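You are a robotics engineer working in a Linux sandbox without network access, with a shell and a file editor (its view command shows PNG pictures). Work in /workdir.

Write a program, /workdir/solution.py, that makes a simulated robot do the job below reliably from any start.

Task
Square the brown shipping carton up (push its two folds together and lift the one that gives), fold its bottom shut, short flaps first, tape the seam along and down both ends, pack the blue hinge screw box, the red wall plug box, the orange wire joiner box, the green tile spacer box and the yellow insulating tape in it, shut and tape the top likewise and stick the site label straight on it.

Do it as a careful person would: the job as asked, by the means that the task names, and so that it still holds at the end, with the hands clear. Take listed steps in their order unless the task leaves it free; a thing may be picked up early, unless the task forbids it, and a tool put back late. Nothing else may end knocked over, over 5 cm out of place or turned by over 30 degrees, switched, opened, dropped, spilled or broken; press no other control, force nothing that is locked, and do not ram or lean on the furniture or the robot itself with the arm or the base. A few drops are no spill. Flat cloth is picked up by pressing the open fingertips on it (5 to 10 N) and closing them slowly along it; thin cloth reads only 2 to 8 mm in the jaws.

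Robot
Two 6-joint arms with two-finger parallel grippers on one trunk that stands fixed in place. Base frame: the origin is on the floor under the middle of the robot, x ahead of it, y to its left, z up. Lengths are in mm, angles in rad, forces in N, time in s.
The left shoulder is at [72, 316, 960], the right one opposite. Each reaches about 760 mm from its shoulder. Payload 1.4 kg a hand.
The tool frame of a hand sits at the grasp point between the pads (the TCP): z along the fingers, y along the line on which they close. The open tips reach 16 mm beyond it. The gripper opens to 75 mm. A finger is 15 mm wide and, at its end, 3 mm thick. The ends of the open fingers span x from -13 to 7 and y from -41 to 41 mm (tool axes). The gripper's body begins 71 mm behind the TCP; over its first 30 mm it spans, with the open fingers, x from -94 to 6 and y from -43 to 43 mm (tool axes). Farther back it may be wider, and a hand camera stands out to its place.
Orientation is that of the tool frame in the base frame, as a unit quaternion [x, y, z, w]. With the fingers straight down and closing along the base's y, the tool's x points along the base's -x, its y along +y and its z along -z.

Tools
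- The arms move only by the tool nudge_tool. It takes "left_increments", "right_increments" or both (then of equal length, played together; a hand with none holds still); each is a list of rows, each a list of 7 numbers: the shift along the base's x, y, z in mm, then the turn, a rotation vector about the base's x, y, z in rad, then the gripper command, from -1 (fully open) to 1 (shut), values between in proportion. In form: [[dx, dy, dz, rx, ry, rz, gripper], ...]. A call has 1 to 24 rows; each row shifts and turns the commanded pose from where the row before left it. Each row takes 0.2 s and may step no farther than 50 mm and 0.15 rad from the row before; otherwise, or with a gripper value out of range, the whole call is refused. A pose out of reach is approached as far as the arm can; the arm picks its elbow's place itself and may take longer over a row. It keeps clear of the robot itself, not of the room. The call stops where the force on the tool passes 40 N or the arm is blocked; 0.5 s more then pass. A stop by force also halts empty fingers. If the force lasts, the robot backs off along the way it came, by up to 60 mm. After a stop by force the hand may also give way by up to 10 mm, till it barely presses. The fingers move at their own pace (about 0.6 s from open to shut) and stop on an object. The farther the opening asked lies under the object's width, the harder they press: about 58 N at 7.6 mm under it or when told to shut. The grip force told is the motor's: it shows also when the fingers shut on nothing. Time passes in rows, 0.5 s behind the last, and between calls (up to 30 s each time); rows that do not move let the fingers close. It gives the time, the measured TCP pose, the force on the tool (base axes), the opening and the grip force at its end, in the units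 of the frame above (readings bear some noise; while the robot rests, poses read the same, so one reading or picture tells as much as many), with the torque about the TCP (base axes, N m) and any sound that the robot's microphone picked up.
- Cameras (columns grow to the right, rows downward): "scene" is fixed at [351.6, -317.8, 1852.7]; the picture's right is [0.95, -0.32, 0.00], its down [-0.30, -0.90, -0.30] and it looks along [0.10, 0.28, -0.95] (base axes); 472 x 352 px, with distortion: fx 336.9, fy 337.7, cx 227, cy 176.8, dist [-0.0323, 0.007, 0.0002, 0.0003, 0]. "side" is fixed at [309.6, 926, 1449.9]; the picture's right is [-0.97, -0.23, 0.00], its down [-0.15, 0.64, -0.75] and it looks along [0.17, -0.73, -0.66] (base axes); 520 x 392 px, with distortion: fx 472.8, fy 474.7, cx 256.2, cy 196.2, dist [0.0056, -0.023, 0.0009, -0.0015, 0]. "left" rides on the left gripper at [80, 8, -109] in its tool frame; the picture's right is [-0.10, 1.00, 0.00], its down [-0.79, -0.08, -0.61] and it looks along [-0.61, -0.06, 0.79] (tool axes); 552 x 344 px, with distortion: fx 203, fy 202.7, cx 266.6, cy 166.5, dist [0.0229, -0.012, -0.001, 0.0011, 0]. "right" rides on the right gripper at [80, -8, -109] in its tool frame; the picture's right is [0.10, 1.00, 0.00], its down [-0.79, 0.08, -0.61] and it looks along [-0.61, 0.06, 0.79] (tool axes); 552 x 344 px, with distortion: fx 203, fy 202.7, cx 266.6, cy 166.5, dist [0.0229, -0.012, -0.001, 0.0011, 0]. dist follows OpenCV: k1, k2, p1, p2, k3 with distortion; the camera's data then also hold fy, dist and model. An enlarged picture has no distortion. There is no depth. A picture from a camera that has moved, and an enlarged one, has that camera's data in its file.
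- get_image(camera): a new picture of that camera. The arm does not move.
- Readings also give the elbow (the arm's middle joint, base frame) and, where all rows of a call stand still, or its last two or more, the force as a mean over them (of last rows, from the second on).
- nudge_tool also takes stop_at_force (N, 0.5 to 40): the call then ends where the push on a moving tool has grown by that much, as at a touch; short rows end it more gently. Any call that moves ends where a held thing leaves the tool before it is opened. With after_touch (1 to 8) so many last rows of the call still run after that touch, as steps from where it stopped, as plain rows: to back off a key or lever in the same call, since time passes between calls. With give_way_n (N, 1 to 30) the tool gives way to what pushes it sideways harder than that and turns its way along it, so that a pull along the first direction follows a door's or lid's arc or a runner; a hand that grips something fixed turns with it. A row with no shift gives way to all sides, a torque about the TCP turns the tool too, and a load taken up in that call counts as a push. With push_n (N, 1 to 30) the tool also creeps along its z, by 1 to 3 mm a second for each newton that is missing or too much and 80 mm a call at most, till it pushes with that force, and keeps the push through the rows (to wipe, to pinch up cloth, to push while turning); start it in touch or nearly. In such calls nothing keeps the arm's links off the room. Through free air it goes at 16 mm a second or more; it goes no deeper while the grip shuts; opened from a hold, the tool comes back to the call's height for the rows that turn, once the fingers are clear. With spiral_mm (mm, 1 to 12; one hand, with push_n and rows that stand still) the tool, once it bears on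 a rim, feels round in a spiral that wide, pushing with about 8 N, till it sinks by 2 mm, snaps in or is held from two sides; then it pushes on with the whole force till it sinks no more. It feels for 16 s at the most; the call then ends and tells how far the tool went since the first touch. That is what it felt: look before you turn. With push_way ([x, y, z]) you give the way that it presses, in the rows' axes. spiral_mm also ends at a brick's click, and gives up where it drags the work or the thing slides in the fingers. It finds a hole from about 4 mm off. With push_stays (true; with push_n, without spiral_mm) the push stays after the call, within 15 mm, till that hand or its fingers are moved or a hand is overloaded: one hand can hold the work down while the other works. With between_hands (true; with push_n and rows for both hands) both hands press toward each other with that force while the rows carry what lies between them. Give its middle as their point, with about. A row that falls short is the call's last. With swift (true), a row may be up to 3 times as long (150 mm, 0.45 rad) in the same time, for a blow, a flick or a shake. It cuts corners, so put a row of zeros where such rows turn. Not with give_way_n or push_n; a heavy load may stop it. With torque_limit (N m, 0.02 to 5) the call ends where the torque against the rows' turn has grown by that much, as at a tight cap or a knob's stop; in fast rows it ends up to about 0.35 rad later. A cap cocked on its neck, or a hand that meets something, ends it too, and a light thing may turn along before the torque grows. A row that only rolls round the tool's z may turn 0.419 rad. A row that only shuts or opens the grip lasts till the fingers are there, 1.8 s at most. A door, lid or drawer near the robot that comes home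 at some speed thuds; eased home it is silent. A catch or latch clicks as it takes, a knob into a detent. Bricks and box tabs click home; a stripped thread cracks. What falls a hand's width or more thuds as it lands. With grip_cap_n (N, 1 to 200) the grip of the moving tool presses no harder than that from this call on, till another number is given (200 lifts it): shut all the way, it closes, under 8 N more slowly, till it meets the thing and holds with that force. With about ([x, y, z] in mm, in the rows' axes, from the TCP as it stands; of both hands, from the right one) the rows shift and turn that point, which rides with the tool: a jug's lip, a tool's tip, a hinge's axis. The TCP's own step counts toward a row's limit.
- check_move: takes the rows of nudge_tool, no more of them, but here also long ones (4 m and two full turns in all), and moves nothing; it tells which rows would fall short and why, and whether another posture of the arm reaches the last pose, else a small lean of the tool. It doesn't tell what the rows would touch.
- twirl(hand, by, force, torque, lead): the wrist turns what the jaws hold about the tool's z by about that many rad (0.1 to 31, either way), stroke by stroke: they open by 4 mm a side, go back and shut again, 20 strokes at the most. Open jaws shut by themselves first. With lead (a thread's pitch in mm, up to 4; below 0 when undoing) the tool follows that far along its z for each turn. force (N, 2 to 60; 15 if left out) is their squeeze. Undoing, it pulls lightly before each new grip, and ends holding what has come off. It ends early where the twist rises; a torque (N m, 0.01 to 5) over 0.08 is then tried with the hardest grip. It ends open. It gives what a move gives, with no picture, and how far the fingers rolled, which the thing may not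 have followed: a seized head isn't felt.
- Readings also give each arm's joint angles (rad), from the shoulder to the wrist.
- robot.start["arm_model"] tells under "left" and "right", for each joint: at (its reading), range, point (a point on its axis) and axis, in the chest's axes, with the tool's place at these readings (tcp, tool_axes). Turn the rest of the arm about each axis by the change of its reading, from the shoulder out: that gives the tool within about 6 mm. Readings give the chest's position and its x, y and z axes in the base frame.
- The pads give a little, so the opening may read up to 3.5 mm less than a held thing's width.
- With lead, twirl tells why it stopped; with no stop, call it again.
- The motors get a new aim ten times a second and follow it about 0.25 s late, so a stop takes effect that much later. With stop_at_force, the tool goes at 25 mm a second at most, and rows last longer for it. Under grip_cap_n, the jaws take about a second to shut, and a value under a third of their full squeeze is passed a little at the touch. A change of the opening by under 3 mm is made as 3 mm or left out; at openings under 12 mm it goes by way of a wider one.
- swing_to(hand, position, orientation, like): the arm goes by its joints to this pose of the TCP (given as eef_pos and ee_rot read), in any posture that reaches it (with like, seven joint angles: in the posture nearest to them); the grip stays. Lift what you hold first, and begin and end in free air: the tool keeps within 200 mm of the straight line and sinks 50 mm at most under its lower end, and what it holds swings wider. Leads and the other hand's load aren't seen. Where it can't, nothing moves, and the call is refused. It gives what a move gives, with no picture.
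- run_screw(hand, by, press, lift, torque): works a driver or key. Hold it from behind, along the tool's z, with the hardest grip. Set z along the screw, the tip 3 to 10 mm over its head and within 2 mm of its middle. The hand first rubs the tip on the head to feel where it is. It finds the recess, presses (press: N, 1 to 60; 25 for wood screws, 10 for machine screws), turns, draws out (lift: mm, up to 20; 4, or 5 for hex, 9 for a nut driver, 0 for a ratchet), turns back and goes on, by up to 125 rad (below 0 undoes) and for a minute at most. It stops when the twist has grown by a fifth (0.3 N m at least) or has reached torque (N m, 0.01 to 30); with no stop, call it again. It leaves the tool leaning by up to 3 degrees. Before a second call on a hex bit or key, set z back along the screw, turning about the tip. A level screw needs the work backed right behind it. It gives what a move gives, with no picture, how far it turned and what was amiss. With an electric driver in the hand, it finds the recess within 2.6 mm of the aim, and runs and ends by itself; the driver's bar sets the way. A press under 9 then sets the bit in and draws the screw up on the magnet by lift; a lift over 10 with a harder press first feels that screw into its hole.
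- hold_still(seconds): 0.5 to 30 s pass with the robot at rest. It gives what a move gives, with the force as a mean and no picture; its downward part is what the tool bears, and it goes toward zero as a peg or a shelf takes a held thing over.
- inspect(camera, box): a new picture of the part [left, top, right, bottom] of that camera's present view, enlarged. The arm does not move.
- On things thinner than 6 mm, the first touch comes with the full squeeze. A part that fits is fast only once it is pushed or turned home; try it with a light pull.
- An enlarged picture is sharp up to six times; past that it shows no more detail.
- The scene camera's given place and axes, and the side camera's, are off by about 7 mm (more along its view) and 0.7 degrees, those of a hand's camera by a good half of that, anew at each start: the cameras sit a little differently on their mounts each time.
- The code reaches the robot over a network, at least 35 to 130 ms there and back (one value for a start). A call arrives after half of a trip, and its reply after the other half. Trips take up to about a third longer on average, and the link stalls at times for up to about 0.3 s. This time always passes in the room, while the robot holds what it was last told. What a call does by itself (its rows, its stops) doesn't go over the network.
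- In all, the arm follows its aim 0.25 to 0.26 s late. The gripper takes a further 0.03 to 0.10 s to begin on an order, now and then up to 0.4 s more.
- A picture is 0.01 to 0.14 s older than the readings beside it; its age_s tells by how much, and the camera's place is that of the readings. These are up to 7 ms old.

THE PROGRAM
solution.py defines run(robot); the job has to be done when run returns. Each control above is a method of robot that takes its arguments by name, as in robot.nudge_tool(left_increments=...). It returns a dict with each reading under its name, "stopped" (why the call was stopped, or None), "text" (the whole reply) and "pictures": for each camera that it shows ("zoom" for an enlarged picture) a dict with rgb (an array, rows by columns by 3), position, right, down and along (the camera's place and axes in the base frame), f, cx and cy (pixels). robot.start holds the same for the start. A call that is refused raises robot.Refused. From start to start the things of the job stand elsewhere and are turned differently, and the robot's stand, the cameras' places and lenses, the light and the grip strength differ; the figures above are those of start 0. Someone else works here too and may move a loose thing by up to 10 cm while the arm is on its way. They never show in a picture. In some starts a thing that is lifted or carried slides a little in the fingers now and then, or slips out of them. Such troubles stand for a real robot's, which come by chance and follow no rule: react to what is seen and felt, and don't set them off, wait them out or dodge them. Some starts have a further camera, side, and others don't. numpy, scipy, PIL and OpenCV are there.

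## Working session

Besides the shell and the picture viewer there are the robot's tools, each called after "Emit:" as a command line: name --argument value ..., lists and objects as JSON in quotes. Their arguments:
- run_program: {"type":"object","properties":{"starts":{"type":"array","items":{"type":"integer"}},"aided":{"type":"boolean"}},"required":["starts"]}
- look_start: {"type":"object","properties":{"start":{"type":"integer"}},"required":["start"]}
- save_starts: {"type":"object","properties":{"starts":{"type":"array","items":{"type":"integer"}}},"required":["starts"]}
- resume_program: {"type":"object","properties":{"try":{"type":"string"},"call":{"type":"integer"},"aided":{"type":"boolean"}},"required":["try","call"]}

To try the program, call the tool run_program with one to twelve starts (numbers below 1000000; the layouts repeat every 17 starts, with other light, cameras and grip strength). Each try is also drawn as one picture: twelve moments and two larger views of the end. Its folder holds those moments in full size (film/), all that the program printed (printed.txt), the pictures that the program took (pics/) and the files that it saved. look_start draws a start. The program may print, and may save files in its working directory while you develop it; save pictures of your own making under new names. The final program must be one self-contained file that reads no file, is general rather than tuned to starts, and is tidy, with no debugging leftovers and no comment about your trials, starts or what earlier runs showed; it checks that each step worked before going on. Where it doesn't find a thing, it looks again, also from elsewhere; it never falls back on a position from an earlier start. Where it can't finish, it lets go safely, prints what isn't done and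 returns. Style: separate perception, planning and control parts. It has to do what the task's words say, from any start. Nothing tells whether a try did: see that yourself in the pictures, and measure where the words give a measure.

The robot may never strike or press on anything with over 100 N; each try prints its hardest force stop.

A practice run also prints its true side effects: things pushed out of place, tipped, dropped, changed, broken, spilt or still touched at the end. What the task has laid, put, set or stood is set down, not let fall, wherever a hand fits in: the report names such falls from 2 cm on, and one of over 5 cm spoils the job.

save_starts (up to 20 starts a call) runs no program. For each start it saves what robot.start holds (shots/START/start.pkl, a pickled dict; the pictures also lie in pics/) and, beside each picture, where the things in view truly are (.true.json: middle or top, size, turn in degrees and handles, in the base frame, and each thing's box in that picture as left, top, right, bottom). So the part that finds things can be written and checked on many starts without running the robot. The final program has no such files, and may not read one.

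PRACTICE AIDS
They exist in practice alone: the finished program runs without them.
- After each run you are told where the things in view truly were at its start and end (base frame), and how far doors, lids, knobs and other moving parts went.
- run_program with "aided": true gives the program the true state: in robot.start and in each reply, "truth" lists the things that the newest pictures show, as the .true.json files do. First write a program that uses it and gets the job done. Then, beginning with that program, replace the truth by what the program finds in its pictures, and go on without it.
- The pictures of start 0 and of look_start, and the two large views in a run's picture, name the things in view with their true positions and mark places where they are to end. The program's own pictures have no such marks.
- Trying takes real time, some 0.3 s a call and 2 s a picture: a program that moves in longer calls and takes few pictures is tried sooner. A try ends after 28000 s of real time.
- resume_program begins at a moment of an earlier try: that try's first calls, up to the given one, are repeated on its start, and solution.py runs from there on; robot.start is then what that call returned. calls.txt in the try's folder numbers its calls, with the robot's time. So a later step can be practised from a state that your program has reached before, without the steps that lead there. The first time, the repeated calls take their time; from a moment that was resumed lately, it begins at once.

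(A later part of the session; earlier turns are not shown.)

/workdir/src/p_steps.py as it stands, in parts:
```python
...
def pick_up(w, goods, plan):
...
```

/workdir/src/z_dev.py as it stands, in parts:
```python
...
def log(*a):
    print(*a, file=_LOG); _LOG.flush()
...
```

```bash
cd /workdir && sed -n 349,362p src/k_poses.py; sed -n 150,187p src/z_dev.py | cut -c1-200; cat src/j_route.py | sed -n 1,142p; cat src/m_arms.py
```

```text
# ======================================================================================
# PLANNING: packing
# ======================================================================================
FLOOR = 2 * CARD - TOP  # height of the carton's floor in its frame
SPARE = 8               # by how much the fingers open to let go
HOVER = 70              # from how far the hand takes its last look at a thing
# The boxes lie two by two on the floor; the roll lies on either pair. Each spot is x, y and the height of what is under it.
SPOTS = dict(zip(GOODS, ([(46, -70, 0)], [(-30, -68, 0)], [(46, 34, 0)], [(-29, 35, 0)], [(8, 15, 36), (8, -40, 40), (8, -60, 40)])))

# grip: the tool in the thing's frame; pick: the tool's pose; places: where the thing may go
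Taking = collections.namedtuple('Taking', 'ease grip pick places')


def slots(goods):
    if t and w.room.gun: s.append('gun %s %.1f' % (fmt((w.room.gun * vec(90, 17, 0)) - t['centre']), wrap(w.room.gun.yaw - t['yaw'])))
    t = T.get('site label')
    if t and w.room.feeder: s.append('label %s %.1f' % (fmt(w.room.feeder.p - t['centre']), wrap(w.room.feeder.yaw - t['yaw'] - 90)))
    log('   THINGS', ', '.join(s), '| carton', cfmt(w.room.carton), 'TRUE', cfmt(SPY.carton()), '| board', w.room.board and fmt(w.room.board.p))
def after_step(w, i):
    if i == 0: report_things(w)
def before_all(w): pass
def _traced(i, step):
    def act(w):
        _dump((i, SPY.moved_at, w, SPY.truth, SPY.cams), 'ck_%s.pkl' % _key(w.arms.reply))
        log('== %d %s (resume at %d, t=%.0f)' % (i, step.name, SPY.moved_at, w.arms.reply['time_s']))
        try: step.act(w)
        except Trouble as e: log('   !! step failed:', e); w.room.carton and SPY.snap('fail', 'side', size=700); raise
        after_step(w, i)
    return step._replace(act=act)
def run(robot):
    global SPY
    SPY = Spy(robot); first = 0; t0 = time.process_time()
    found = sorted(glob.glob('/workdir/runs/*/ck_%s.pkl' % _key(robot.start)), key=os.path.getmtime) if robot.start['time_s'] > 0.5 else []
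    if found:
        first, SPY.n, w, T, SPY.cams = _load(found[0], SPY); SPY.truth = dict(T, **SPY.truth); SPY.moved_at = SPY.n; log('resumed from', found[0])
    else:
        w = Work(SPY); SPY.cams = {k: v for k, v in robot.start['pictures'].items() if k not in HANDS}
    SPY.w = w; i = first; w.room.__dict__.setdefault('gun_zone', None); w.__dict__.setdefault('failed_picks', []); w.__dict__.setdefault('attempt', 0); w.__dict__.setdefault('label_hold', None); w.__d
    if RENUMBER and found: first = i = RENUMBER
    try:
        before_all(w)
        for i, step in enumerate(STEPS):
            if first <= i <= LAST_STEP:
                if i in FORCE or (found and i == first): FORCE.discard(i); once = [False]; step = step._replace(done=lambda w, d=step.done, once=once: once.pop() if once else d(w))
                w.carry_out(_traced(i, step)._replace(tries=min(step.tries, TRIES) if TRIES < 4 else step.tries))
        w.stand_back(); _dump((min(LAST_STEP, i) + 1, SPY.moved_at, w, SPY.truth, SPY.cams), 'ck_%s.pkl' % _key(w.arms.reply))
        log('== end (resume at %d)' % SPY.moved_at); print('reached the end, cpu %.0f' % (time.process_time() - t0))
    except Trouble as e:
        log('GAVE UP', e); print('gave up at', i, STEPS[i].name, e)
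    except Exception:
        log(traceback.format_exc()); print(traceback.format_exc().splitlines()[-1])
    pickle.dump(SPY.hist, open('hist.pkl', 'wb'))


# ======================================================================================
# PLANNING: clearance and free routes
# ======================================================================================
LEVER = vec(520, 520, 420, 280, 200, 90)  # mm that the hand moves, at most, for 1 rad of each joint
ROUTE_LOW, ROUTE_HIGH = vec(-1.4, -1, 0.45, -1.44, 0.3, -1.96), vec(1.4, 1.5, 2.7, 1.44, 2.84, 1.96)


class Obstacles:
    """Many boxes, measured against in one go."""

    def __init__(self, boxes):
        self.R = np.array([box.pose.R for box in boxes])
        self.p = np.array([box.pose.p for box in boxes])[:, None]
        self.half = np.array([box.half for box in boxes])[:, None]

    def clearance(self, balls):
        d = np.abs((balls[:, :3] - self.p) @ self.R) - self.half
        return float((np.sqrt((np.maximum(d, 0) ** 2).sum(-1)) + np.minimum(d.max(-1), 0) - balls[:, 3]).min())


def gap_between(a, b):
    return float((cdist(a[:, :3], b[:, :3]) - a[:, 3:] - b[:, 3]).min())


class Space:
    """What one arm, with the given outline of its hand, has to keep clear of."""

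    def __init__(self, arm, outline, boxes, other_arm=None):
        self.arm, self.outline, self.boxes, self.other_arm = arm, outline, boxes, other_arm
        self.obstacles, self.trunk = Obstacles(list(boxes) + [TABLE]), Obstacles(TRUNK)

    def clearance(self, q):
        balls = self.arm.balls(q, self.outline)
        room = self.obstacles.clearance(balls)
        if self.trunk.clearance(balls) < room + 15:
            room = min(room, self.trunk.clearance(arm_balls(self.arm.hand, q, self.outline)))
        return room if self.other_arm is None else min(room, gap_between(balls, self.other_arm))

    def ease(self, pose, enough):
        """The clearance at a tool pose, up to `enough`, less a penalty where a joint is near its end."""
        q = self.arm.joints(pose)
        strain = max(0.0, 0.1 - joint_margin(q))
        return -100 * strain - 50 if strain > 0.1 else min(self.clearance(q), enough) - 100 * strain

    def route(self, start, goal, wanted=25.0):
        """Joint waypoints from start to goal; near a tight end the route only has to gain room."""
        ends = [(q, self.clearance(q)) for q in (start, goal)]
        rng = np.random.default_rng(1)

        def length(a, b):
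            return norm((a - b) * LEVER)

        def reach(a, b):
            """The share of the straight way from a to b that is free."""
            t, last, whole = 0.0, 0.0, max(length(a, b), 1e-6)
            while last < 1:
                q = a + t * (b - a)
                spare = self.clearance(q) - min([wanted] + [c - 2 + 0.05 * length(q, end) for end, c in ends])
                if spare < 0:
                    break
                t, last = min(1.0, t + max(8.0, 0.6 * spare) / whole), t
            return last

        def grow(tree, target):
            """Extends the tree's nearest branch toward the target; True when it gets there."""
            branch = tree[int(np.argmin(np.linalg.norm((np.array([b[-1] for b in tree]) - target) * LEVER, axis=1)))]
            share = reach(branch[-1], target)
            if share > 0:
                tree.append(branch + [branch[-1] + (share if share == 1 else 0.8 * share) * (target - branch[-1])])
            return share == 1

        def shortened(path):
            for _ in range(60):
                i, j = sorted(rng.integers(0, len(path) - 1, 2))
                whole = rng.random() < 0.5
                a, b = (path[i], path[j + 1]) if whole else (path[k] + rng.random() * (path[k + 1] - path[k]) for k in (i, j))
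                if i < j and reach(a, b) == 1:
                    path = path[:i + 1] + ([] if whole else [a, b]) + path[j + 1:]
            return path

        if reach(start, goal) == 1:
            return [goal]
        trees = [[[start]], [[goal]]]
        low, high = np.min([ROUTE_LOW, start, goal], 0), np.max([ROUTE_HIGH, start, goal], 0)
        above = [self.arm.joints(self.arm.tool(q).moved(up * Z).backed(back))
                 for up, back in ((70, 0), (50, 60), (150, 0), (130, 80)) for q in (start, goal)]
        for turn in range(1200):
            own, other = trees[turn % 2], trees[1 - turn % 2]
            centre = own[rng.integers(len(own))][-1] if rng.random() < 0.6 else start + rng.random() * (goal - start)
            target = above[turn] if turn < len(above) else centre + rng.normal(size=6) * rng.uniform(20, 130) / LEVER.clip(250)
            grow(own, np.clip(target, low, high))
            if grow(other, own[-1][-1]):
                return shortened(trees[0][-1] + trees[1][-1][-2::-1])[1:]
        require(wanted > 10, 'no free way for the %s arm' % self.arm.hand)
        return self.route(start, goal, wanted - 8)

    def poses(self, start, goal):
        """The route as tool poses, about a row apart; closer on the way down, so that the hand never comes down hard on a thing."""
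        poses = []
        for q in self.route(start, goal):
            a, b = self.arm.tool(start), self.arm.tool(q)
            n = math.ceil(max(norm(a.p - b.p) / 36, (a.p - b.p)[2] / 21, a.angle_to(b) / 7, np.abs(q - start).max() / 0.14, 1))
            poses += [self.arm.tool(start + (q - start) * (i + 1) / n) for i in range(n)]
            start = q
        return poses

    def way_out(self, pose):
        """Where a short, straight move from a tight place leads that gains room the soonest."""
        ways = [unit(way) for way in itertools.product((-1, 0, 1), (-1, 0, 1), (0, 0.4, 1)) if any(way)] + [-pose.R[:, 2]]
        way = max(ways, key=lambda way: sum(self.ease(pose.moved(far * way), 20) / far for far in range(5, 55, 5)))
        return pose.moved(50 * way)

    def way_up(self, pose, rise):
        """Tool poses that lead up out of a narrow place, each as free as a small sidestep can make it."""
        rng, path = np.random.default_rng(2), [pose]
        while path[-1].p[2] < pose.p[2] + rise:
            above = path[-1].moved(12 * Z)
            steps = np.vstack([np.zeros(6), rng.normal(size=(50, 6)) * (2.5, 2.5, 0, 0.025, 0.025, 0.01)])
            trials = [(above.turned(exp_rot(step[3:]), above.p).moved(step[:3]), norm(step / (1, 1, 1, 0.01, 0.01, 0.01))) for step in steps]
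            path.append(max(trials, key=lambda trial: self.ease(trial[0], 14) - 0.15 * trial[1])[0])
        return path

    def viewpoint(self, lens, points, normal, seed):
        """A tool pose from which the hand's camera has the most of the points on a face in plain sight, squarely and near."""
        rng, centre, found = np.random.default_rng(seed), points.mean(0), []
        for _ in range(4000):
            axes, way = heading(rng.uniform(15, 110), rng.uniform(-90, 90)), unit(normal + 0.5 * Z + 0.5 * rng.normal(size=3))
            distance = rng.uniform(220, 480)
            pose = Pose(centre + distance * way - axes @ self.arm.mount.p, axes)
            view = lens.seen_from(pose * self.arm.mount)
            if view.inside(view.project(points), 15).all() and self.arm.margin([pose]) > 0.15:
                found.append((np.dot(way, normal) / math.sqrt(distance), len(found), pose))
        best, most, screens = None, 0.4, [box for box in self.boxes if not box.holds(centre)]
        for _, _, pose in sorted(found, reverse=True):
            if most < 1 and self.clearance(self.arm.joints(pose)) > 30:
                hidden = np.vstack([placed(self.outline[self.outline[:, 2] > -100], pose), self.other_arm])
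                share = in_sight(pose * self.arm.mount.p, points, screens, hidden).mean()
                best, most = (pose, share) if share > most else (best, most)
        require(best, 'the %s hand has no place to look from' % self.arm.hand)
        return best


# ======================================================================================
# CONTROL: moving the arms
# ======================================================================================
# What a hand carries: the thing's pose, balls round it and its centre of mass, all in the tool frame, and its weight.
Load = collections.namedtuple('Load', 'pose balls centre weight goods', defaults=[None])
ROWS_PER_CALL = 24


class Arms:
    """Turns paths of true tool poses into calls of nudge_tool, and the robot's readings into true poses."""

    def __init__(self, robot):
        self.robot, self.reply, self.moves = robot, robot.start, 0
        self.model = {hand: Arm(hand) for hand in HANDS}
        self.load = dict.fromkeys(HANDS)
        self.sent = {hand: self.reported(hand) for hand in HANDS}  # the aim that the robot has
        self.goal = {hand: self.read(hand) for hand in HANDS}      # the true pose that this aim is meant to give
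        self.opening = {hand: self.width(hand) for hand in HANDS}

    def call(self, control, **arguments):
        try:
            self.reply = getattr(self.robot, control)(**arguments)
        except self.robot.Refused as refusal:
            raise Trouble('the robot refused a move: %s' % refusal) from refusal

    def reported(self, hand):
        return Pose(self.reply[hand + '_eef_pos'], Rotation.from_quat(self.reply[hand + '_ee_rot']).as_matrix())

    def joints(self, hand):
        return np.delete(np.array(self.reply[hand + '_joint angles'], float), 2)

    def read(self, hand):
        return self.model[hand].tool(self.joints(hand))

    def tip(self, hand):
        return self.read(hand) * TIP

    def width(self, hand):
        return self.reply[hand + '_grip_width']

    def outline(self, hand):
        fingers = hand_balls(round(self.width(hand)))
        return np.vstack([fingers, self.load[hand].balls]) if self.load[hand] else fingers

    def balls(self, hand):
        return self.model[hand].balls(self.joints(hand), self.outline(hand))

    def aim_for(self, hand, pose):
        load = self.load[hand]
        return self.model[hand].command(pose.pushing(load.weight * Z, pose * load.centre) if load else pose)

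    def increments(self, aims):
        """The arguments of nudge_tool that lead through one aim per row."""
        def row(hand, a, b):
            grip = max(-1, 1 - 2 * self.opening[hand] / 75)
            return [round(float(v), 5) for v in (*(b.p - a.p), *log_rot(b.R @ a.R.T), grip)]

        return {hand + '_increments': [row(hand, a, b) for a, b in zip([self.sent[hand]] + path, path)] for hand, path in aims.items()}

    def within_reach(self, aims):
        """The rows up to the first that the robot would not let an arm reach."""
        short = re.findall(r'fall short: row (\d+)', self.robot.check_move(**self.increments(aims))['text'])
        count = min(map(int, short), default=ROWS_PER_CALL + 1) - 1
        return {hand: path[:count] or [self.sent[hand]] for hand, path in aims.items()}, bool(short)

    def play(self, aims, loose=False, **options):
        """Sends one aim per row for each hand. With `loose`, the fingers may lose touch with what is between them."""
        part, cut_short = self.within_reach({hand: path[:ROWS_PER_CALL] for hand, path in aims.items()})
        if cut_short and max(norm(part[hand][-1].p - aims[hand][-1].p) for hand in aims) > 25:
            self.goal.update({hand: self.read(hand) for hand in aims})
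            raise Trouble('a move is out of reach')
        self.call('nudge_tool', **self.increments(part), **options)
        self.moves += 1
        stopped, row = self.reply['stopped'], re.search(r'in row (\d+)', self.reply['text'])
        self.sent.update({hand: self.reported(hand) for hand in HANDS} if stopped else {hand: part[hand][-1] for hand in aims})
        if stopped and loose and row and 'left the tool' in stopped:
            self.play(self.in_rows({hand: path[int(row.group(1)):] or path[-1:] for hand, path in aims.items()}, 30, 7), loose, **options)
        elif stopped:
            self.goal.update({hand: self.read(hand) for hand in aims})
            raise Trouble('the move was stopped: ' + stopped)
        elif not cut_short and max(map(len, aims.values())) > ROWS_PER_CALL:
            self.play({hand: path[ROWS_PER_CALL:] for hand, path in aims.items()}, loose, **options)

    def in_rows(self, aims, step, turn):
        """Straight lines through the aims, cut into rows; the hands reach their aims together."""
        rows, at = {hand: [] for hand in aims}, {hand: self.sent[hand] for hand in aims}
        for leg in range(max(len(path) for path in aims.values())):
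            to = {hand: path[min(leg, len(path) - 1)] for hand, path in aims.items()}
            n = max(1, math.ceil(max(max(norm(to[h].p - at[h].p) / step, at[h].angle_to(to[h]) / turn) for h in aims)))
            for hand in aims:
                rows[hand] += [at[hand].blend(to[hand], (i + 1) / n) for i in range(n)]
            at = to
        return rows

    def move(self, goals, step=30.0, turn=7.0, **options):
        """Takes each hand in `goals` to its pose, or through its list of poses, by `step` mm and `turn` degrees a row."""
        goals = {hand: path if isinstance(path, list) else [path] for hand, path in goals.items()}
        self.goal.update({hand: path[-1] for hand, path in goals.items()})
        aims = {hand: [self.aim_for(hand, pose) for pose in path] for hand, path in goals.items()}
        self.play(self.in_rows(aims, step, turn), **options)

    def go(self, hand, goal, **options):
        self.move({hand: goal}, **options)

    def shift(self, hand, by, **options):
        self.go(hand, self.goal[hand].moved(by), **options)

    def settle(self, hand, pose, within=1.0):
        """Takes up what the joints' friction leaves between the hand and a pose in free air that it has been sent to."""
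        for _ in range(3):
            miss = pose.p - self.read(hand).p
            if norm(miss) > within:
                require(norm(self.goal[hand].p + miss - pose.p) < 20, 'something is in the way of the %s hand' % hand)
                self.shift(hand, miss)

    def go_on(self, hand, path, **options):
        """Goes on through the poses, aiming off by as much as the hand has trailed its goal so far."""
        miss = self.goal[hand].p - self.read(hand).p
        self.go(hand, [pose.moved(np.clip(miss, -7, 7)) for pose in path], **options)

    def unlock(self, hand):
        """Takes a joint off its end, or an elbow out of its stretch, from where the robot might bend it the wrong way."""
        q = within_range(self.joints(hand), 0.15)
        pose = ideal_arm(hand, q)[2]
        self.call('swing_to', hand=hand, position=pose.p.tolist(), orientation=Rotation.from_matrix(pose.R).as_quat().tolist(),
                  like=np.insert(q, 2, 0).tolist())
        self.moves += 1
        self.sent[hand], self.goal[hand] = pose, self.model[hand].tool(q)

    def wait(self, seconds):
        self.call('hold_still', seconds=seconds)

    def grip(self, openings, cap=None, rows=1):
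        """Opens or shuts the fingers to these openings in mm; `cap` limits their squeeze from now on."""
        if cap or any(self.opening[hand] != opening for hand, opening in openings.items()):
            self.opening.update(openings)
            self.play({hand: [self.sent[hand]] * rows for hand in openings}, loose=True, **({'grip_cap_n': cap} if cap else {}))
```

```bash
cd /workdir && cat exp/offline.py | head -40; ls -t runs/095_start85/ | grep -v "^ck_" | grep "p04[2-5]\|s04[2-5]"; ls -tr runs/095_start85/ck_* | sed -n 12,20p; grep -n "#44[0-7]\|#43[5-9]" runs/095_start85/log.txt | cut -c1-150
```

```text
import glob,pickle,json,sys,os
for f in sorted(glob.glob('/workdir/src/[a-y]_*.py')): exec(compile(open(f).read(),f,'exec'))
np.set_printoptions(precision=1,suppress=True,linewidth=200)
def start(s): return pickle.load(open(f'/workdir/shots/{s}/start.pkl','rb'))
def truth(s):
    T={}
    for f in glob.glob(f'/workdir/shots/{s}/pics/*.true.json'):
        for t in json.load(open(f))['things']: T[t['name'].replace('brown shipping ','')]=t
    return T
def rundir(n): return glob.glob('/workdir/runs/%03d_*'%n)[0]
def bright(im): return (255*np.clip(im*min(2.5,230/np.percentile(im,99.5))/255,0,1)**0.8).astype(np.uint8)
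def grid(ims,cols):
    ims=list(ims)
    while len(ims)%cols: ims.append(ims[0]*0)
    return np.vstack([np.hstack(ims[i:i+cols]) for i in range(0,len(ims),cols)])
def show(im,name='a'): cv2.imwrite(f'/workdir/v/{name}.png',im[...,::-1] if im.ndim==3 else im)
def snaps(n,pat=''):
    return [pickle.load(open(f,'rb')) for f in sorted(glob.glob(rundir(n)+'/s[0-9]*%s*.pkl'%pat))]
def rpose(rd,h): return Pose(rd[h+'_eef_pos'],Rotation.from_quat(rd[h+'_ee_rot']).as_matrix())
def draw_balls(im,v,B,k=1,col=(0,255,0)):
    uv=v.project(B[:,:3]); d=(v.pose.inv()*B[:,:3])[:,2]
    for (a,b),dd,r in zip(uv,d,B[:,3]):
        if dd>10: cv2.circle(im,(int((a+.5)*k),int((b+.5)*k)),max(1,int(k*r*v.K[0,0]/dd)),col,1)

def snaps2(n,s,pat=''):
    return [pickle.load(open(f,'rb')) for f in sorted(glob.glob('/workdir/runs/%03d_start%d/s[0-9]*%s*.pkl'%(n,s,pat)))]
def draw_boxes(v,boxes,hidden=None,k=2,col=(0,255,0),im=None):
    if im is None: im=cv2.resize(bright(v.rgb),None,fx=k,fy=k,interpolation=cv2.INTER_CUBIC)
    P=box_edges(boxes,14); ok=in_sight(v.pose.p,P[:,2],boxes,hidden)
    for u in (v.project(P[ok,2])+.5)*k-.5: cv2.circle(im,(int(u[0]*8),int(u[1]*8)),8,col,-1,cv2.LINE_AA,3)
    return im
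_src=open('/workdir/src/z_dev.py').read()
exec(_src[_src.index('def _load'):_src.index('def _key')]); exec(_src[_src.index('def fmt'):_src.index('def where')]); exec(_src[_src.index('def true_carton'):_src.index('class Spy')])
def pics(run,pat=''): return [dict(_load(f),file=f) for f in sorted(glob.glob('/workdir/runs/%s*/p[0-9]*.pkl'%run)) if re.search(pat,os.path.basename(f))]
Room.gun_zone=None
p0458_views_scene.pkl
s0448_fail_side.png
p0429_approach_goods_left.pkl
p0424_packed_scene.pkl
p0423_views_scene.pkl
runs/095_start85/ck_562.1_10356.pkl
runs/095_start85/ck_602.1_10347.pkl
runs/095_start85/ck_628.2_10350.pkl
runs/095_start85/ck_654.5_10351.pkl
runs/095_start85/ck_678.1_10345.pkl
runs/095_start85/ck_702.4_9572.pkl
runs/095_start85/ck_739.9_10358.pkl
runs/095_start85/ck_783.9_10364.pkl
runs/095_start85/ck_815.0_10364.pkl
223:#435 pick_up:5 L(401 501 758) e(-0 0 2) F(1 1 1) w53.9
224:#437 pick_up:10 L(388 500 815) e(-0 -3 -2) F(0 0 -1) w53.9
225:#439 set_down:6 L(407 -39 1016) e(0 -1 2) F(-5 3 -4) w54.1
226:#441 set_down:7 L(409 -47 836) e(2 -2 3) F(5 -3 -1) w54.1
227:#443 set_down:8 L(401 -75 824) e(-3 -20 54) F(-4 2 14) w53.9 | S(433 -10) y-1.0 s1 (1 1 -0 -7)
228:#445 set_down:10 L(402 -76 823) e(-3 -21 68) F(-2 2 19) w54.0
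229:#447 set_down:12 L(406 -42 1014) e(-0 -3 0) F(3 -3 2) w53.9 | S(433 -10) y-1.0 s1 (1 1 -0 -1)
```

```bash
cd /workdir && rm -f v/a.png; python3 - <<'E'
import cv2,glob,numpy as np
fs=sorted(glob.glob('runs/095_start85/s0*_fail_*.png'))[:4]
print(fs)
ims=[cv2.resize(cv2.imread(f),(520,440)) for f in fs]
cv2.imwrite('v/a.png',np.vstack([np.hstack(ims[:2]),np.hstack(ims[2:4])]))
E
grep -n "GOODS\b" src/c_things.py | head; grep -n "Goods(" src/c_things.py
```

```text
['runs/095_start85/s0448_fail_side.png', 'runs/095_start85/s0469_fail_side.png', 'runs/095_start85/s0490_fail_side.png', 'runs/095_start85/s0595_fail_side.png']
72:GOODS = (Goods('blue hinge screw box', (90, 52, 38), (105, 125, 100), False),
72:GOODS = (Goods('blue hinge screw box', (90, 52, 38), (105, 125, 100), False),
73:         Goods('red wall plug box', (95, 55, 40), (-10, 4, 100), False),
74:         Goods('orange wire joiner box', (75, 48, 36), (5, 16, 135), False),
75:         Goods('green tile spacer box', (85, 54, 34), (50, 95, 60), False),
76:         Goods('yellow insulating tape', (56, 56, 19), (18, 36, 135), True))
```

View /workdir/v/a.png

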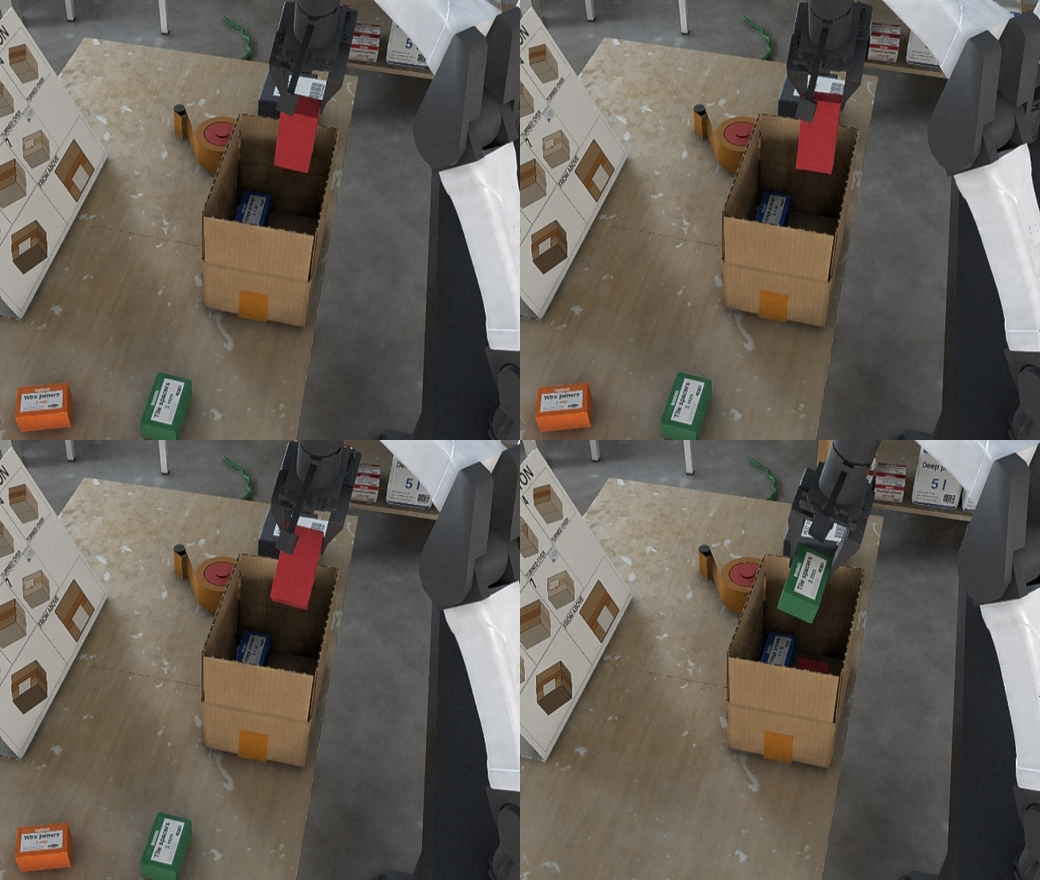

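```bash
cd /workdir; sed -n '/^def find_goods/,/^def find_label/p' src/e_find.py; sed -n '/^def shows_goods/,/^$/p' src/*.py; sed -n '/^class Room/,$p' src/c_things.py; sed -n '/def recover/,$p' src/n_work.py; cat src/q_run.py | sed -n 1,31p
```

```text
def find_goods(chart, goods):
    """Tries the full colour and a paler one, for faces that glare."""
    (length, width, height), (low, high, saturation) = goods.size, goods.colour
    shape = np.vstack([ring((0, 0, s * height / 2), length / 2) for s in (-1, 1)]) if goods.round else corners(goods.size)
    patches = [p for share in (1, 0.75) for p in chart.patches(chart.coloured(low, high, share * saturation), 0.3 * length * width)[:5]]
    return best_of(chart.fit([(shape, p)], Pose((TABLE_Z + height / 2) * Z), long_way(p) + (vec(0) if goods.round else vec(0, -35, 35, 90)))
                   for p in patches if cv2.contourArea(p) < 4.5 * length * width)


def shows_goods(view, carton, goods):
    """Whether a thing's colour shows inside the open carton."""
    chart = Chart([view], carton.pose.p[:2] - 130, carton.pose.p[:2] + 130, TABLE_Z + 45)
    patches = chart.patches(chart.coloured(*goods.colour), 0.15 * goods.size[0] * goods.size[1])
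    return any(carton.covers(np.append(patch.mean(0), 0)) for patch in patches)


def find_gun_by_hub(chart):
    """The gun that lies on its plate, by its red handle and its red hub, which may glare."""
    low, high, saturation = GUN_RED
    fits = []
    for share in (1, 0.7, 0.4):
        for handle, hub in itertools.permutations(chart.patches(chart.coloured(low, high, share * saturation), 1500, close=1.5)[:6], 2):
            way = np.subtract(cv2.minAreaRect(hub)[0], cv2.minAreaRect(handle)[0])
            if 0.7 < norm(way) / norm(HUB[:2]) < 1.6:
                pairs = [(corners(HANDLE_TOP), handle), (ring(HUB, HUB_RADIUS), hub)]
                fits.append(chart.fit(pairs, Pose(GUN_Z * Z), [deg(math.atan2(way[1], way[0])) - 11]))
    return best_of(fits)


def gun_colours(chart):
    """How well each spot agrees with the gun's red and with its tape's brown; what is grey may be a finger in the way."""
    warmth = np.log((chart.rgb[..., 0] + 5.0) / (chart.rgb[..., 2] + 5.0))
    warmth = cv2.GaussianBlur(warmth - np.median(np.append(warmth[chart.coloured(8, 35, 30)], 0.25)), (0, 0), 0.8)
    other = np.where(warmth < -0.1, -0.25, -0.7) * chart.rgb.any(2)
    red = np.where(chart.coloured(*GUN_RED[:2], 60), 1.0, other)
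    brown = np.where(chart.coloured(8, 24, 30), np.clip(5 * (warmth - 0.3), -0.7, 1), other)
    return [cv2.GaussianBlur(agreement, (0, 0), 1.5 / chart.step) for agreement in (red, brown)]


def gun_overlay(chart, colours, gun):
    """How much of its own colours the gun would cover on the chart, and how much it could."""
    eye = gun.inv() * chart.eye
    parts = sorted(GUN_PARTS, key=lambda part: np.sign(eye[2]) * 9 * part[1][:, 2].mean() - norm(part[1].mean(0) - eye))
    return np.dot(chart.overlay([(colour, gun * points) for colour, points in parts], colours), (1, 0.6))


def climb(score, steps, trials):
    """The numbers, near zero, that score best; `steps` are the first steps to try."""
    simplex = np.vstack([np.zeros(len(steps)), np.diag(steps)])
    options = {'initial_simplex': simplex, 'xatol': 0.3, 'fatol': math.inf, 'maxfev': trials}
    return minimize(lambda x: -score(x), simplex[0], method='Nelder-Mead', options=options).x


def match_gun(chart, colours, starts):
    """Slides and turns the gun from the best starts till it covers the most of its colours. A start is a pose and the frame to move it in."""
    def covered(gun):
        return gun_overlay(chart, colours, gun)[0]

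    def fit(gun, plane):
        def place(x):
            return plane * level_pose(x[0], x[1], 0, x[2]) * plane.inv() * gun

        return place(climb(lambda x: covered(place(x)), (12, 12, 6), 120))

    guns = [fit(*start) for start in sorted(starts, key=lambda start: -covered(start[0]))[:8]]
    for gun in sorted(guns, key=covered, reverse=True):
        share = covered(gun) / max(1, gun_overlay(chart, colours, gun)[1])
        if share > 0.4:
            return Sighting(gun, 10 * (1 - share))
    return NOT_SEEN


def find_fallen_gun(chart):
    """The gun in any way that it can rest on the table, starting from the red patches that may be its handle."""
    colours, starts = gun_colours(chart), []
    for handle, turn, rest in itertools.product(chart.patches(colours[RED] > 0, 900, close=1.5)[:5], (0, 180), GUN_RESTS):
        middle = cv2.minAreaRect(handle)[0]
        gun = level_pose(*middle, 0, long_way(handle) + turn) * resting_gun(*rest)
        for _ in range(3):
            gun = gun.moved(np.append(middle - chart.shadow(gun.p), 0))
        starts.append((gun, Pose(gun * (60 * X))))
    return match_gun(chart, colours, starts)


def find_gun(chart):
    found = find_gun_by_hub(chart)
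    return found if found.misfit < WELL_SEEN else best_of([found, find_fallen_gun(chart)])


def raised_guns(gun, eye):
    """Poses in which the gun's handle and its roll would show from the eye where they do now, but at other heights."""
    ends = gun * np.array([0 * X, HUB * (1, 1, 0)])
    for heights in itertools.product(range(20, 260, 25), repeat=2):
        handle, hub = eye + (ends - eye) * ((TABLE_Z + vec(*heights) - eye[2]) / (ends[:, 2] - eye[2]))[:, None]
        x, y, z = hub - handle
        for roll in range(0, 360, 45) if abs(norm(hub - handle) - norm(HUB[:2])) < 25 else ():
            yield Pose(handle, rot(Z, deg(math.atan2(y, x))) @ rot(Y, -deg(math.atan2(z, math.hypot(x, y)))) @ rot(X, roll) @ rot(Z, -12))


def find_leaning_gun(charts):
    """The gun however it lies, even on something, from charts that are seen from different places."""
    colours = [gun_colours(chart) for chart in charts]

    def overlays(gun):
        return np.array([gun_overlay(*seen, gun) for seen in zip(charts, colours)]).T

    def share(gun):
        covered, most = overlays(gun)
        return np.mean(covered / (most + 200))

    def fit(gun):
        def place(x):
            return gun * Pose(60 * X) * Pose(x[:3], exp_rot(np.radians(x[3:]))) * Pose(-60 * X)

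        def score(x):
            return np.mean(overlays(place(x))[0] / (most + 200)) - max(0, TABLE_Z - (place(x) * GUN_HULL)[:, 2].min()) / 200

        most = overlays(gun)[1]
        return place(climb(score, (10, 10, 10, 15, 6, 6), 250))

    rough = [(find_gun(chart).pose, chart.eye) for chart in charts]
    starts = [start for gun, eye in rough if gun for start in sorted([gun, *raised_guns(gun, eye)], key=share)[-3:]]
    if not starts:
        return NOT_SEEN
    gun = fit(max(map(fit, starts), key=share))
    return Sighting(gun, 10 * (1 - share(gun)))


def find_held_gun(chart, expected):
    """The gun seen edge on; it can have slid and turned only in the plane between the fingers."""
    guns = [expected.turned(rot(expected.R[:, 1], turn), expected * (-30 * X)) for turn in (-20, 0, 20)]
    return match_gun(chart, gun_colours(chart), [(gun, gun * Pose(100 * X, rot(X, 90))) for gun in guns])


def white_patches(chart, area):
    """The light patches that are nearest to that area."""
    blue = cv2.GaussianBlur(chart.rgb[..., 2], (0, 0), 0.8)
    patches = [p for level in range(70, 250, 15) for p in chart.patches(blue > level, 0.6 * area, close=4, thin=7)]
    return sorted(patches, key=lambda p: abs(cv2.contourArea(p) - area))[:8]


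def find_label(chart):
def shows_goods(view, carton, goods):
    """Whether a thing's colour shows inside the open carton."""
    chart = Chart([view], carton.pose.p[:2] - 130, carton.pose.p[:2] + 130, TABLE_Z + 45)
    patches = chart.patches(chart.coloured(*goods.colour), 0.15 * goods.size[0] * goods.size[1])
    return any(carton.covers(np.append(patch.mean(0), 0)) for patch in patches)

class Room:
    """Where the things were last seen; packed goods in the carton's frame. What is in a hand or not yet found is left out."""

    def __init__(self):
        self.carton = self.gun = self.feeder = self.board = None
        self.goods, self.packed = {}, {}
        self.gun_zone = None  # a box round wherever a fallen gun may reach, till it has been made out

    def boxes(self, without=()):
        boxes = [Box(pose, goods.size) for goods, pose in self.goods.items() if goods not in without]
        if self.carton and 'carton' not in without:
            boxes += self.carton.boxes() + [Box(self.carton.pose * pose, goods.size) for goods, pose in self.packed.items()]
        if self.gun and 'gun' not in without:
            boxes += [] if 'handle' in without else [Box(self.gun, HANDLE)]
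            boxes += [Box(self.gun * Pose((152, -14, 0)), (182, 66, 58)), Box(self.gun * Pose((63, 12, -27)), (22, 48, 4))]
            boxes += [Box(self.gun * level_pose(*HUB[:2], 0, yaw), (110, 44, 58)) for yaw in (0, 45, 90, 135)]
        if self.gun_zone:
            boxes.append(self.gun_zone)
        if self.feeder and 'feeder' not in without:
            boxes.append(Box(self.feeder * Pose((28, 0, -39)), (120, 118, 75)))
        if self.board:
            boxes.append(Box(self.board * Pose(R=rot(Y, 30)) * Pose((10, 0, 150)), (20, 440, 300)))
        return boxes
    def recover(self):
        """Forgets what has slipped from the fingers, lets go of what is not carried, and stands back."""
        arms = self.arms
        arms.wait(0.5)
        arms.load = {hand: load if arms.width(hand) > 10 else None for hand, load in arms.load.items()}
        for hand in HANDS:
            with contextlib.suppress(Trouble):
                if joint_margin(arms.joints(hand)) < 0:
                    arms.unlock(hand)
                else:
                    arms.go(hand, arms.read(hand), loose=True)
        arms.grip({hand: min(75, arms.width(hand) + 15) for hand in HANDS if not arms.load[hand] and arms.width(hand) > 1})
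        for hand in sorted(HANDS, key=lambda hand: -arms.read(hand).p[2]):
            with contextlib.suppress(Trouble):
                if self.space(hand).clearance(arms.joints(hand)) < 12:
                    arms.go(hand, self.space(hand).way_out(arms.read(hand)), step=15, loose=True)
        self.stand_back()

    def carry_out(self, step):
        """Does a step unless it is done, checks it, and tries again where it did not work."""
        complaint = None
        for attempt in range(step.tries + 1):
            try:
                if complaint:
                    self.recover()
                if step.done(self):
                    return
                if attempt < step.tries:
                    complaint, self.attempt = None, attempt
                    step.act(self)
            except GivenUp:
                raise
            except Trouble as trouble:
                complaint = str(trouble)
        raise GivenUp(complaint or '%s did not work' % step.name)

    def try_out(self, step):
        """For a step that the job can go on without for now."""
        try:
            self.carry_out(step)
        except Trouble:
            self.recover()


# ======================================================================================
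# CONTROL: the job
# ======================================================================================
def for_one(name, act, done, which, tries=4):
    return Step(name, lambda w: act(w, which), lambda w: done(w, which), tries)


def closing(end):
    """The steps that fold and tape one end of the carton."""
    return [PLACING, for_one("folding the %s's left flap" % end, fold_short_flap, short_flap_folded, 'left'),
            PLACING, for_one("folding the %s's right flap" % end, fold_short_flap, short_flap_folded, 'right'),
            PLACING, Step("folding the %s's long flaps" % end, fold_long_flaps, long_flaps_folded),
            Step('taping the %s' % end, tape_shut, taped, tries=7)]


STEPS = [Step('finding the things', look_round, things_found),
         SLIDING,
         Step('squaring the carton up', square_up, squared, tries=8),
         Step('standing it bottom up', stand_up, standing),
         *closing('bottom'),
         Step('laying it down', swing_over, swung_over),
         Step('standing it upright', stand_up, standing),
         PLACING,
         *(for_one('packing the ' + goods.name, pack, packed, goods, tries=9) for goods in GOODS),
         *closing('top'),
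         Step('sticking the label on', stick_label, labelled),
         TIDYING_GUN]
```

```bash
cd /workdir && grep -l "does not go down into" runs/*/log.txt | tr '\n' ' '; echo; grep -h "set_down:10" runs/0[6-9]*/log.txt | sed 's/.* e(\([^)]*\)).*/\1/' | awk '{print $3}' | sort -n | uniq -c | tr '\n' ';'; echo; grep -h "set_down:8 " runs/0[6-9]*/log.txt | wc -l;  grep "set_down.*left the tool" runs/0[6-9]*/log.txt | cut -c1-120; grep -c "pick_up.*left the tool" runs/0[6-9]*/log.txt | awk -F: '{s+=$2} END{print s}'
```

```text
runs/078_start31/log.txt runs/084_start34/log.txt runs/085_start56/log.txt runs/090_start70/log.txt runs/095_start85/log.txt 
      1 1;      1 2;      2 4;      2 5;      3 6;      4 7;      6 8;      4 9;      3 10;      1 11;      3 12;      1 13;      3 15;      1 17;      1 25;      1 30;      2 39;      2 40;      2 41;      1 43;      1 44;      1 45;      1 47;      1 55;      1 57;      2 68;
428
runs/078_start26/log.txt:#494 set_down:6 L(496 396 817) e(14 451 -150) F(2 -0 -1) w5.3 stopped in row 1 (left hand): the
runs/078_start33/log.txt:#552 set_down:6 L(517 147 981) e(100 149 21) F(-1 -0 0) w22.1 stopped in row 9 (left hand): the
runs/085_start54/log.txt:#811 set_down:6 L(566 51 953) e(118 137 -41) F(-3 2 -1) w24.1 heard: thud stopped in row 11 (le
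runs/085_start55/log.txt:#503 set_down:6 L(517 88 1007) e(44 85 40) F(-3 2 -1) w16.0 heard: thud stopped in row 13 (left
runs/085_start57/log.txt:#553 set_down:6 L(563 186 951) e(85 191 -15) F(-6 2 -2) w37.0 heard: thud stopped in row 22 (le
runs/085_start57/log.txt:#660 set_down:6 L(502 231 873) e(88 235 -87) F(-2 0 -1) w39.2 stopped in row 4 (left hand): the
runs/085_start59/log.txt:#479 set_down:6 L(542 342 838) e(142 -58 7) F(-0 0 -0) w18.0 stopped in row 5 (left hand): the 
runs/089_start63/log.txt:#618 set_down:6 L(499 280 816) e(82 274 -192) F(-1 0 -2) w15.3 stopped in row 1 (left hand): th
runs/089_start63/log.txt:#654 set_down:6 L(515 147 1006) e(102 145 -2) F(-2 0 -1) w27.9 heard: thud stopped in row 12 (l
runs/090_start68/log.txt:#477 set_down:6 L(584 330 846) e(182 30 14) F(-0 -0 0) w17.7 stopped in row 6 (left hand): the 
runs/090_start70/log.txt:#553 set_down:7 L(417 298 830) e(-2 -2 13) F(1 0 -0) w42.8 stopped in row 1 (left hand): the he
9
```

```bash
cd /workdir && for r in 078_start31 084_start34 085_start56 090_start70; do echo $r; grep -B5 -A1 "does not go down" runs/$r/log.txt | grep "set_down:8\|set_down:10\|does not\|pick_up:5" | cut -c1-130 | head -6; done; python3 - <<'E'
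import pickle,glob,re
import numpy as np
# how do goods end up relative to the plan, by goods
for g in ['blue','red','orange','green','yellow']:
    n=0;slips=0
    for f in glob.glob('runs/0[7-9]*/log.txt'):
        cur=None
        for l in open(f):
            if l.startswith('== '): cur=l
            if cur and g in cur and 'packing' in cur:
                if 'pick_up:5' in l: n+=1
                if 'left the tool' in l: slips+=1
    print(g,n,slips)
E
```

```text
078_start31
#477 set_down:8 L(421 -63 788) e(4 -2 8) F(1 -0 0) w54.0
#479 set_down:10 L(430 -53 966) e(7 -6 1) F(4 -3 0) w54.0 | S(449 -15) y0.0 s2 (1 2 -0 -2)
   !! step failed: the red wall plug box does not go down into its place
084_start34
#609 set_down:8 L(501 14 817) e(27 -18 54) F(-3 1 18) w0.0 | S(434 -6) y-2.0 s2 (1 -8 13 -2)
#611 set_down:10 L(504 11 817) e(29 -20 68) F(-7 2 20) w0.0 | S(434 -6) y-2.0 s2 (1 -9 14 -2)
   !! step failed: the orange wire joiner box does not go down into its place
085_start56
#440 set_down:8 L(491 -61 812) e(12 -4 43) F(-3 4 11) w51.2 | S(395 -204) y-15.0 s2 (1 -1 46 0)
#442 set_down:10 L(493 -65 810) e(14 -9 55) F(-6 7 15) w51.6 | S(396 -209) y-14.0 s2 (1 -1 46 0)
   !! step failed: the blue hinge screw box does not go down into its place
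090_start70
#568 set_down:8 L(407 51 786) e(8 11 29) F(-3 2 9) w0.0 | S(436 -11) y0.0 s2 (1 1 3 0)
#570 set_down:10 L(411 53 784) e(12 13 41) F(-2 1 14) w0.0
   !! step failed: the green tile spacer box does not go down into its place
blue 80 8
red 74 2
orange 95 10
green 94 14
yellow 69 6
```

```bash
cd /workdir && for r in 084_start34 090_start70; do echo $r; grep -B9 -A3 "does not go down" runs/$r/log.txt | cut -c1-150 | head -14; done; grep -n "^TOP\|^CARD\|^INNER\|^LONG_HINGE\|^SHORT\|^FLAP\|^END\|^FLANK\|CARD, \|TOP, " src/c_things.py | cut -c1-200; sed -n 1,75p src/n_work.py
```

```text
084_start34
#600 recover:16 R(288 -515 1066) e(1 1 -1) F(-0 0 -1) w0.0
#602 recover:16 L(293 516 1068) e(5 3 3) F(1 1 -1) w0.0
== 16 packing the orange wire joiner box (resume at 602, t=817)
   SEEN S(436 -9) y-0.9 s2 (1 1 -1 -1)  TRUE S(433 -7) y-1.0 s2 (1 1 0 -2) fits (1.06) 1 1.06
#605 set_down:6 L(470 32 967) e(1 1 7) F(-1 0 0) w0.0
#607 set_down:7 L(474 30 837) e(5 -1 8) F(-2 0 1) w0.0
#609 set_down:8 L(501 14 817) e(27 -18 54) F(-3 1 18) w0.0 | S(434 -6) y-2.0 s2 (1 -8 13 -2)
#611 set_down:10 L(504 11 817) e(29 -20 68) F(-7 2 20) w0.0 | S(434 -6) y-2.0 s2 (1 -9 14 -2)
#613 set_down:12 L(470 29 962) e(1 -2 2) F(-0 0 -1) w0.0 | S(434 -6) y-2.0 s2 (1 -1 1 -2)
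   !! step failed: the orange wire joiner box does not go down into its place
#615 wait:1
#617 recover:10 L(471 29 962) e(0 -1 -0) F(-0 -1 1) w0.0
#619 recover:10 R(288 -516 1066) e(1 -0 0) F(0 -0 0) w0.0
090_start70
#559 recover:10 R(287 -504 1052) e(0 0 0) F(-1 -0 -1) w0.3
#561 recover:16 L(290 508 1066) e(3 2 1) F(2 0 0) w0.0
== 17 packing the green tile spacer box (resume at 561, t=765)
   SEEN S(433 -11) y-0.4 s2 (2 1 -0 0)  TRUE S(437 -11) y0.0 s2 (1 1 0 0) fits (1.18) 1 1.18
#564 set_down:6 L(406 52 1012) e(1 -1 7) F(-3 3 -2) w0.0
#566 set_down:7 L(403 42 831) e(3 -1 7) F(1 -1 1) w0.0
#568 set_down:8 L(407 51 786) e(8 11 29) F(-3 2 9) w0.0 | S(436 -11) y0.0 s2 (1 1 3 0)
#570 set_down:10 L(411 53 784) e(12 13 41) F(-2 1 14) w0.0
#572 set_down:12 L(405 50 1002) e(0 -2 -2) F(-2 2 -1) w0.0 | S(436 -11) y0.0 s2 (1 1 1 0)
   !! step failed: the green tile spacer box does not go down into its place
#574 wait:1
#576 recover:10 L(405 50 1002) e(-1 -0 -0) F(1 -2 0) w0.0
#578 recover:10 R(287 -504 1052) e(0 0 0) F(-0 -0 -0) w0.3
9:CARD = 3.5                            # thickness of the carton's board
10:INNER_L, INNER_W = 120.0, 85.0        # from the carton's middle to the inside of its walls
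11:LONG_HINGE, SHORT_HINGE = 51.0, 47.0  # from the carton's middle to the flap creases
12:FLAP, TAPE = 86.0, 48.0               # their widths
14:TOP, END, FLANK = LONG_HINGE + CARD / 2, INNER_L + CARD, INNER_W + CARD
59:            boxes.append(Box(wall, (CARD, 2 * (span + CARD * cos(self.shear)), 2 * hinge)))
61:                boxes.append(Box(wall * Pose(up * hinge * Z, rot(Y, -up * angle)) * Pose(up * FLAP / 2 * Z), (CARD, 2 * span - 5, FLAP)))
80:HANDLE, HANDLE_TOP, HUB, HUB_RADIUS = (130, 22, 34), (130, 22, 24), vec(123, 25.5, 26), 36.0


# ======================================================================================
# CONTROL: what all steps share
# ======================================================================================
Step = collections.namedtuple('Step', 'name act done tries', defaults=[4])
# Each hand's side of the table, and the places on it that the hand looks at when it seeks a thing.
AREA = {'left': ((150, -120), (850, 680)), 'right': ((150, -750), (850, -150))}
GUN_AREA = ((150, -750), (850, 400))  # a gun that slips from the fingers may fall on either side of the carton
LOOKOUTS = {'left': ((330, 300), (420, 420), (440, 200), (600, 420), (600, 220)), 'right': ((350, -470), (500, -470), (450, -280), (630, -400))}


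class Work:
    """The robot at its table: its arms, its eyes, and what it knows of the things."""

    def __init__(self, robot):
        self.arms, self.room = Arms(robot), Room()
        self.eyes = Eyes(robot, self.arms)
        self.guesses, self.carton_seen_at = [], None
        self.gun_home, self.untaped, self.passes = None, (), collections.Counter()
        self.failed_picks, self.failed_holds, self.attempt = [], [], 0
        self.label_hold = None  # the azimuth and the pitch of the hand, while it has the label

    def space(self, hand, boxes=None):
        boxes = self.room.boxes() if boxes is None else boxes
        return Space(self.arms.model[hand], self.arms.outline(hand), boxes, self.arms.balls(OTHER[hand]))

    def travel(self, hand, goal, boxes=None):
        """Takes a hand to a pose, or its arm to joint angles, round all that is in the way."""
        start, end = self.arms.joints(hand), self.arms.model[hand].joints(goal) if isinstance(goal, Pose) else goal
        require(joint_margin(end) > -0.05, 'the %s hand does not reach there' % hand)
        if np.abs(end - start).max() > 0.03 or isinstance(goal, Pose):
            self.arms.go(hand, self.space(hand, boxes).poses(start, end), step=48, turn=8.4)

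    def face(self, hand, points, normal=Z):
        """Takes a hand to where its camera sees points on a surface well."""
        self.travel(hand, self.space(hand).viewpoint(self.eyes.lenses[hand], points + 3 * normal, normal, self.arms.moves))

    def look(self, hand, points, normal=Z, enlarged=True):
        self.face(hand, points, normal)
        return self.eyes.picture(hand, np.vstack([points + 15, points - 15]) if enlarged else None)

    def see(self, hand, points, normal=Z):
        """An enlarged picture of points on a face: by the scene camera if it has them in plain sight, else by the hand."""
        eye = self.eyes.scene.p
        if unit(eye - points[0]) @ normal > 0.6 and in_sight(eye, points + 3 * normal, self.room.boxes(), self.eyes.hidden()).all():
            return self.eyes.picture('scene', np.vstack([points + 15, points - 15]))
        return self.look(hand, points, normal)

    def sweep(self, hand, *known):
        """Pictures of a hand's side of the table: those known or the scene camera's, then the hand's from one place after another."""
        if not known:
            self.stand_back(PARKED)
        yield from known or [self.eyes.survey()]
        for x, y in LOOKOUTS[hand]:
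            yield [self.look(hand, lattice(160, 160) + (x, y, LABEL_Z), enlarged=False)]

    def search(self, hand, finder, z, *known, area=None):
        """Where a thing is on that hand's side of the table, or None."""
        found = NOT_SEEN
        for views in self.sweep(hand, *known):
            found = best_of([found, finder(Chart(views, *(area or AREA[hand]), z))])
            if found.misfit < WELL_SEEN:
                break
        return found.pose if found.misfit < 2 * WELL_SEEN else None

    def stand_back(self, posture=READY):
        """Takes the hands out of the work, the higher one first; the hand with the tape gun has its own place."""
        for hand in sorted(HANDS, key=lambda hand: -self.arms.read(hand).p[2]):
            self.travel(hand, self.arms.model[hand].joints(GUN_SHOWN) if hand == 'right' and self.arms.load[hand] else posture)

    def expect(self, *cartons):
        """Notes the states that the carton may be in next; the first is the one aimed at."""
        self.guesses = list(dict.fromkeys((*cartons, self.room.carton)))
```

```bash
cd /workdir && cat rep.py | head -30; grep -n "slots(\|way_up(\|room.packed" src/*.py | cut -c1-140
```

```text
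"""helpers for editing the sources"""
import re
def sub(f,a,b,n=1):
    p='/workdir/src/'+f; s=open(p).read(); assert s.count(a)>=1,('missing',a); assert n==0 or s.count(a)==n,('count',s.count(a),a); open(p,'w').write(s.replace(a,b))
def fn(f,name,new):
    """replaces a top-level function or class"""
    p='/workdir/src/'+f; s=open(p).read(); m=re.search(r'^(def|class) %s\b.*?(?=^\n\n\S|\Z)'%name,s,re.S|re.M); assert m,name
    new=new.strip('\n'); open(p,'w').write(s[:m.start()]+(new+'\n'+s[m.end():] if new else s[m.end():].lstrip('\n')))
def meth(f,name,new):
    p='/workdir/src/'+f; s=open(p).read(); ms=list(re.finditer(r'^    def %s\(.*?(?=^\n    def |^\n    @|^\n\n\S|\Z)'%name,s,re.S|re.M)); assert len(ms)==1,name; m=ms[0]
    new=new.strip('\n'); open(p,'w').write(s[:m.start()]+(new+'\n'+s[m.end():] if new else s[m.end()+1:]))
src/j_route.py:115:    def way_up(self, pose, rise):
src/k_poses.py:362:def slots(goods):
src/k_poses.py:433:    direct = plan_taking(arm, room, goods, [room.carton.pose * slot for slot in slots(goods)], failed)
src/p_steps.py:458:    arms, press, down = w.arms, 16 if w.room.packed else 20, -7.3 * Z
src/p_steps.py:528:    for goods in (goods for goods in GOODS if goods not in room.packed):
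src/p_steps.py:591:    way = w.space('left').way_up(pose.moved(2 * Z), 238 if inside else 70)
src/p_steps.py:602:        room.packed[goods] = room.carton.pose.inv() * place
src/p_steps.py:622:        places = [(carton.pose * slot).moved(wobble(w.attempt, 6)) for slot in slots(goods)]
src/p_steps.py:636:    carton, left_at = w.carton(), room.packed.pop(goods, None)
src/p_steps.py:639:        room.packed[goods] = left_at or slots(goods)[0]
src/p_steps.py:640:    return goods in room.packed
```

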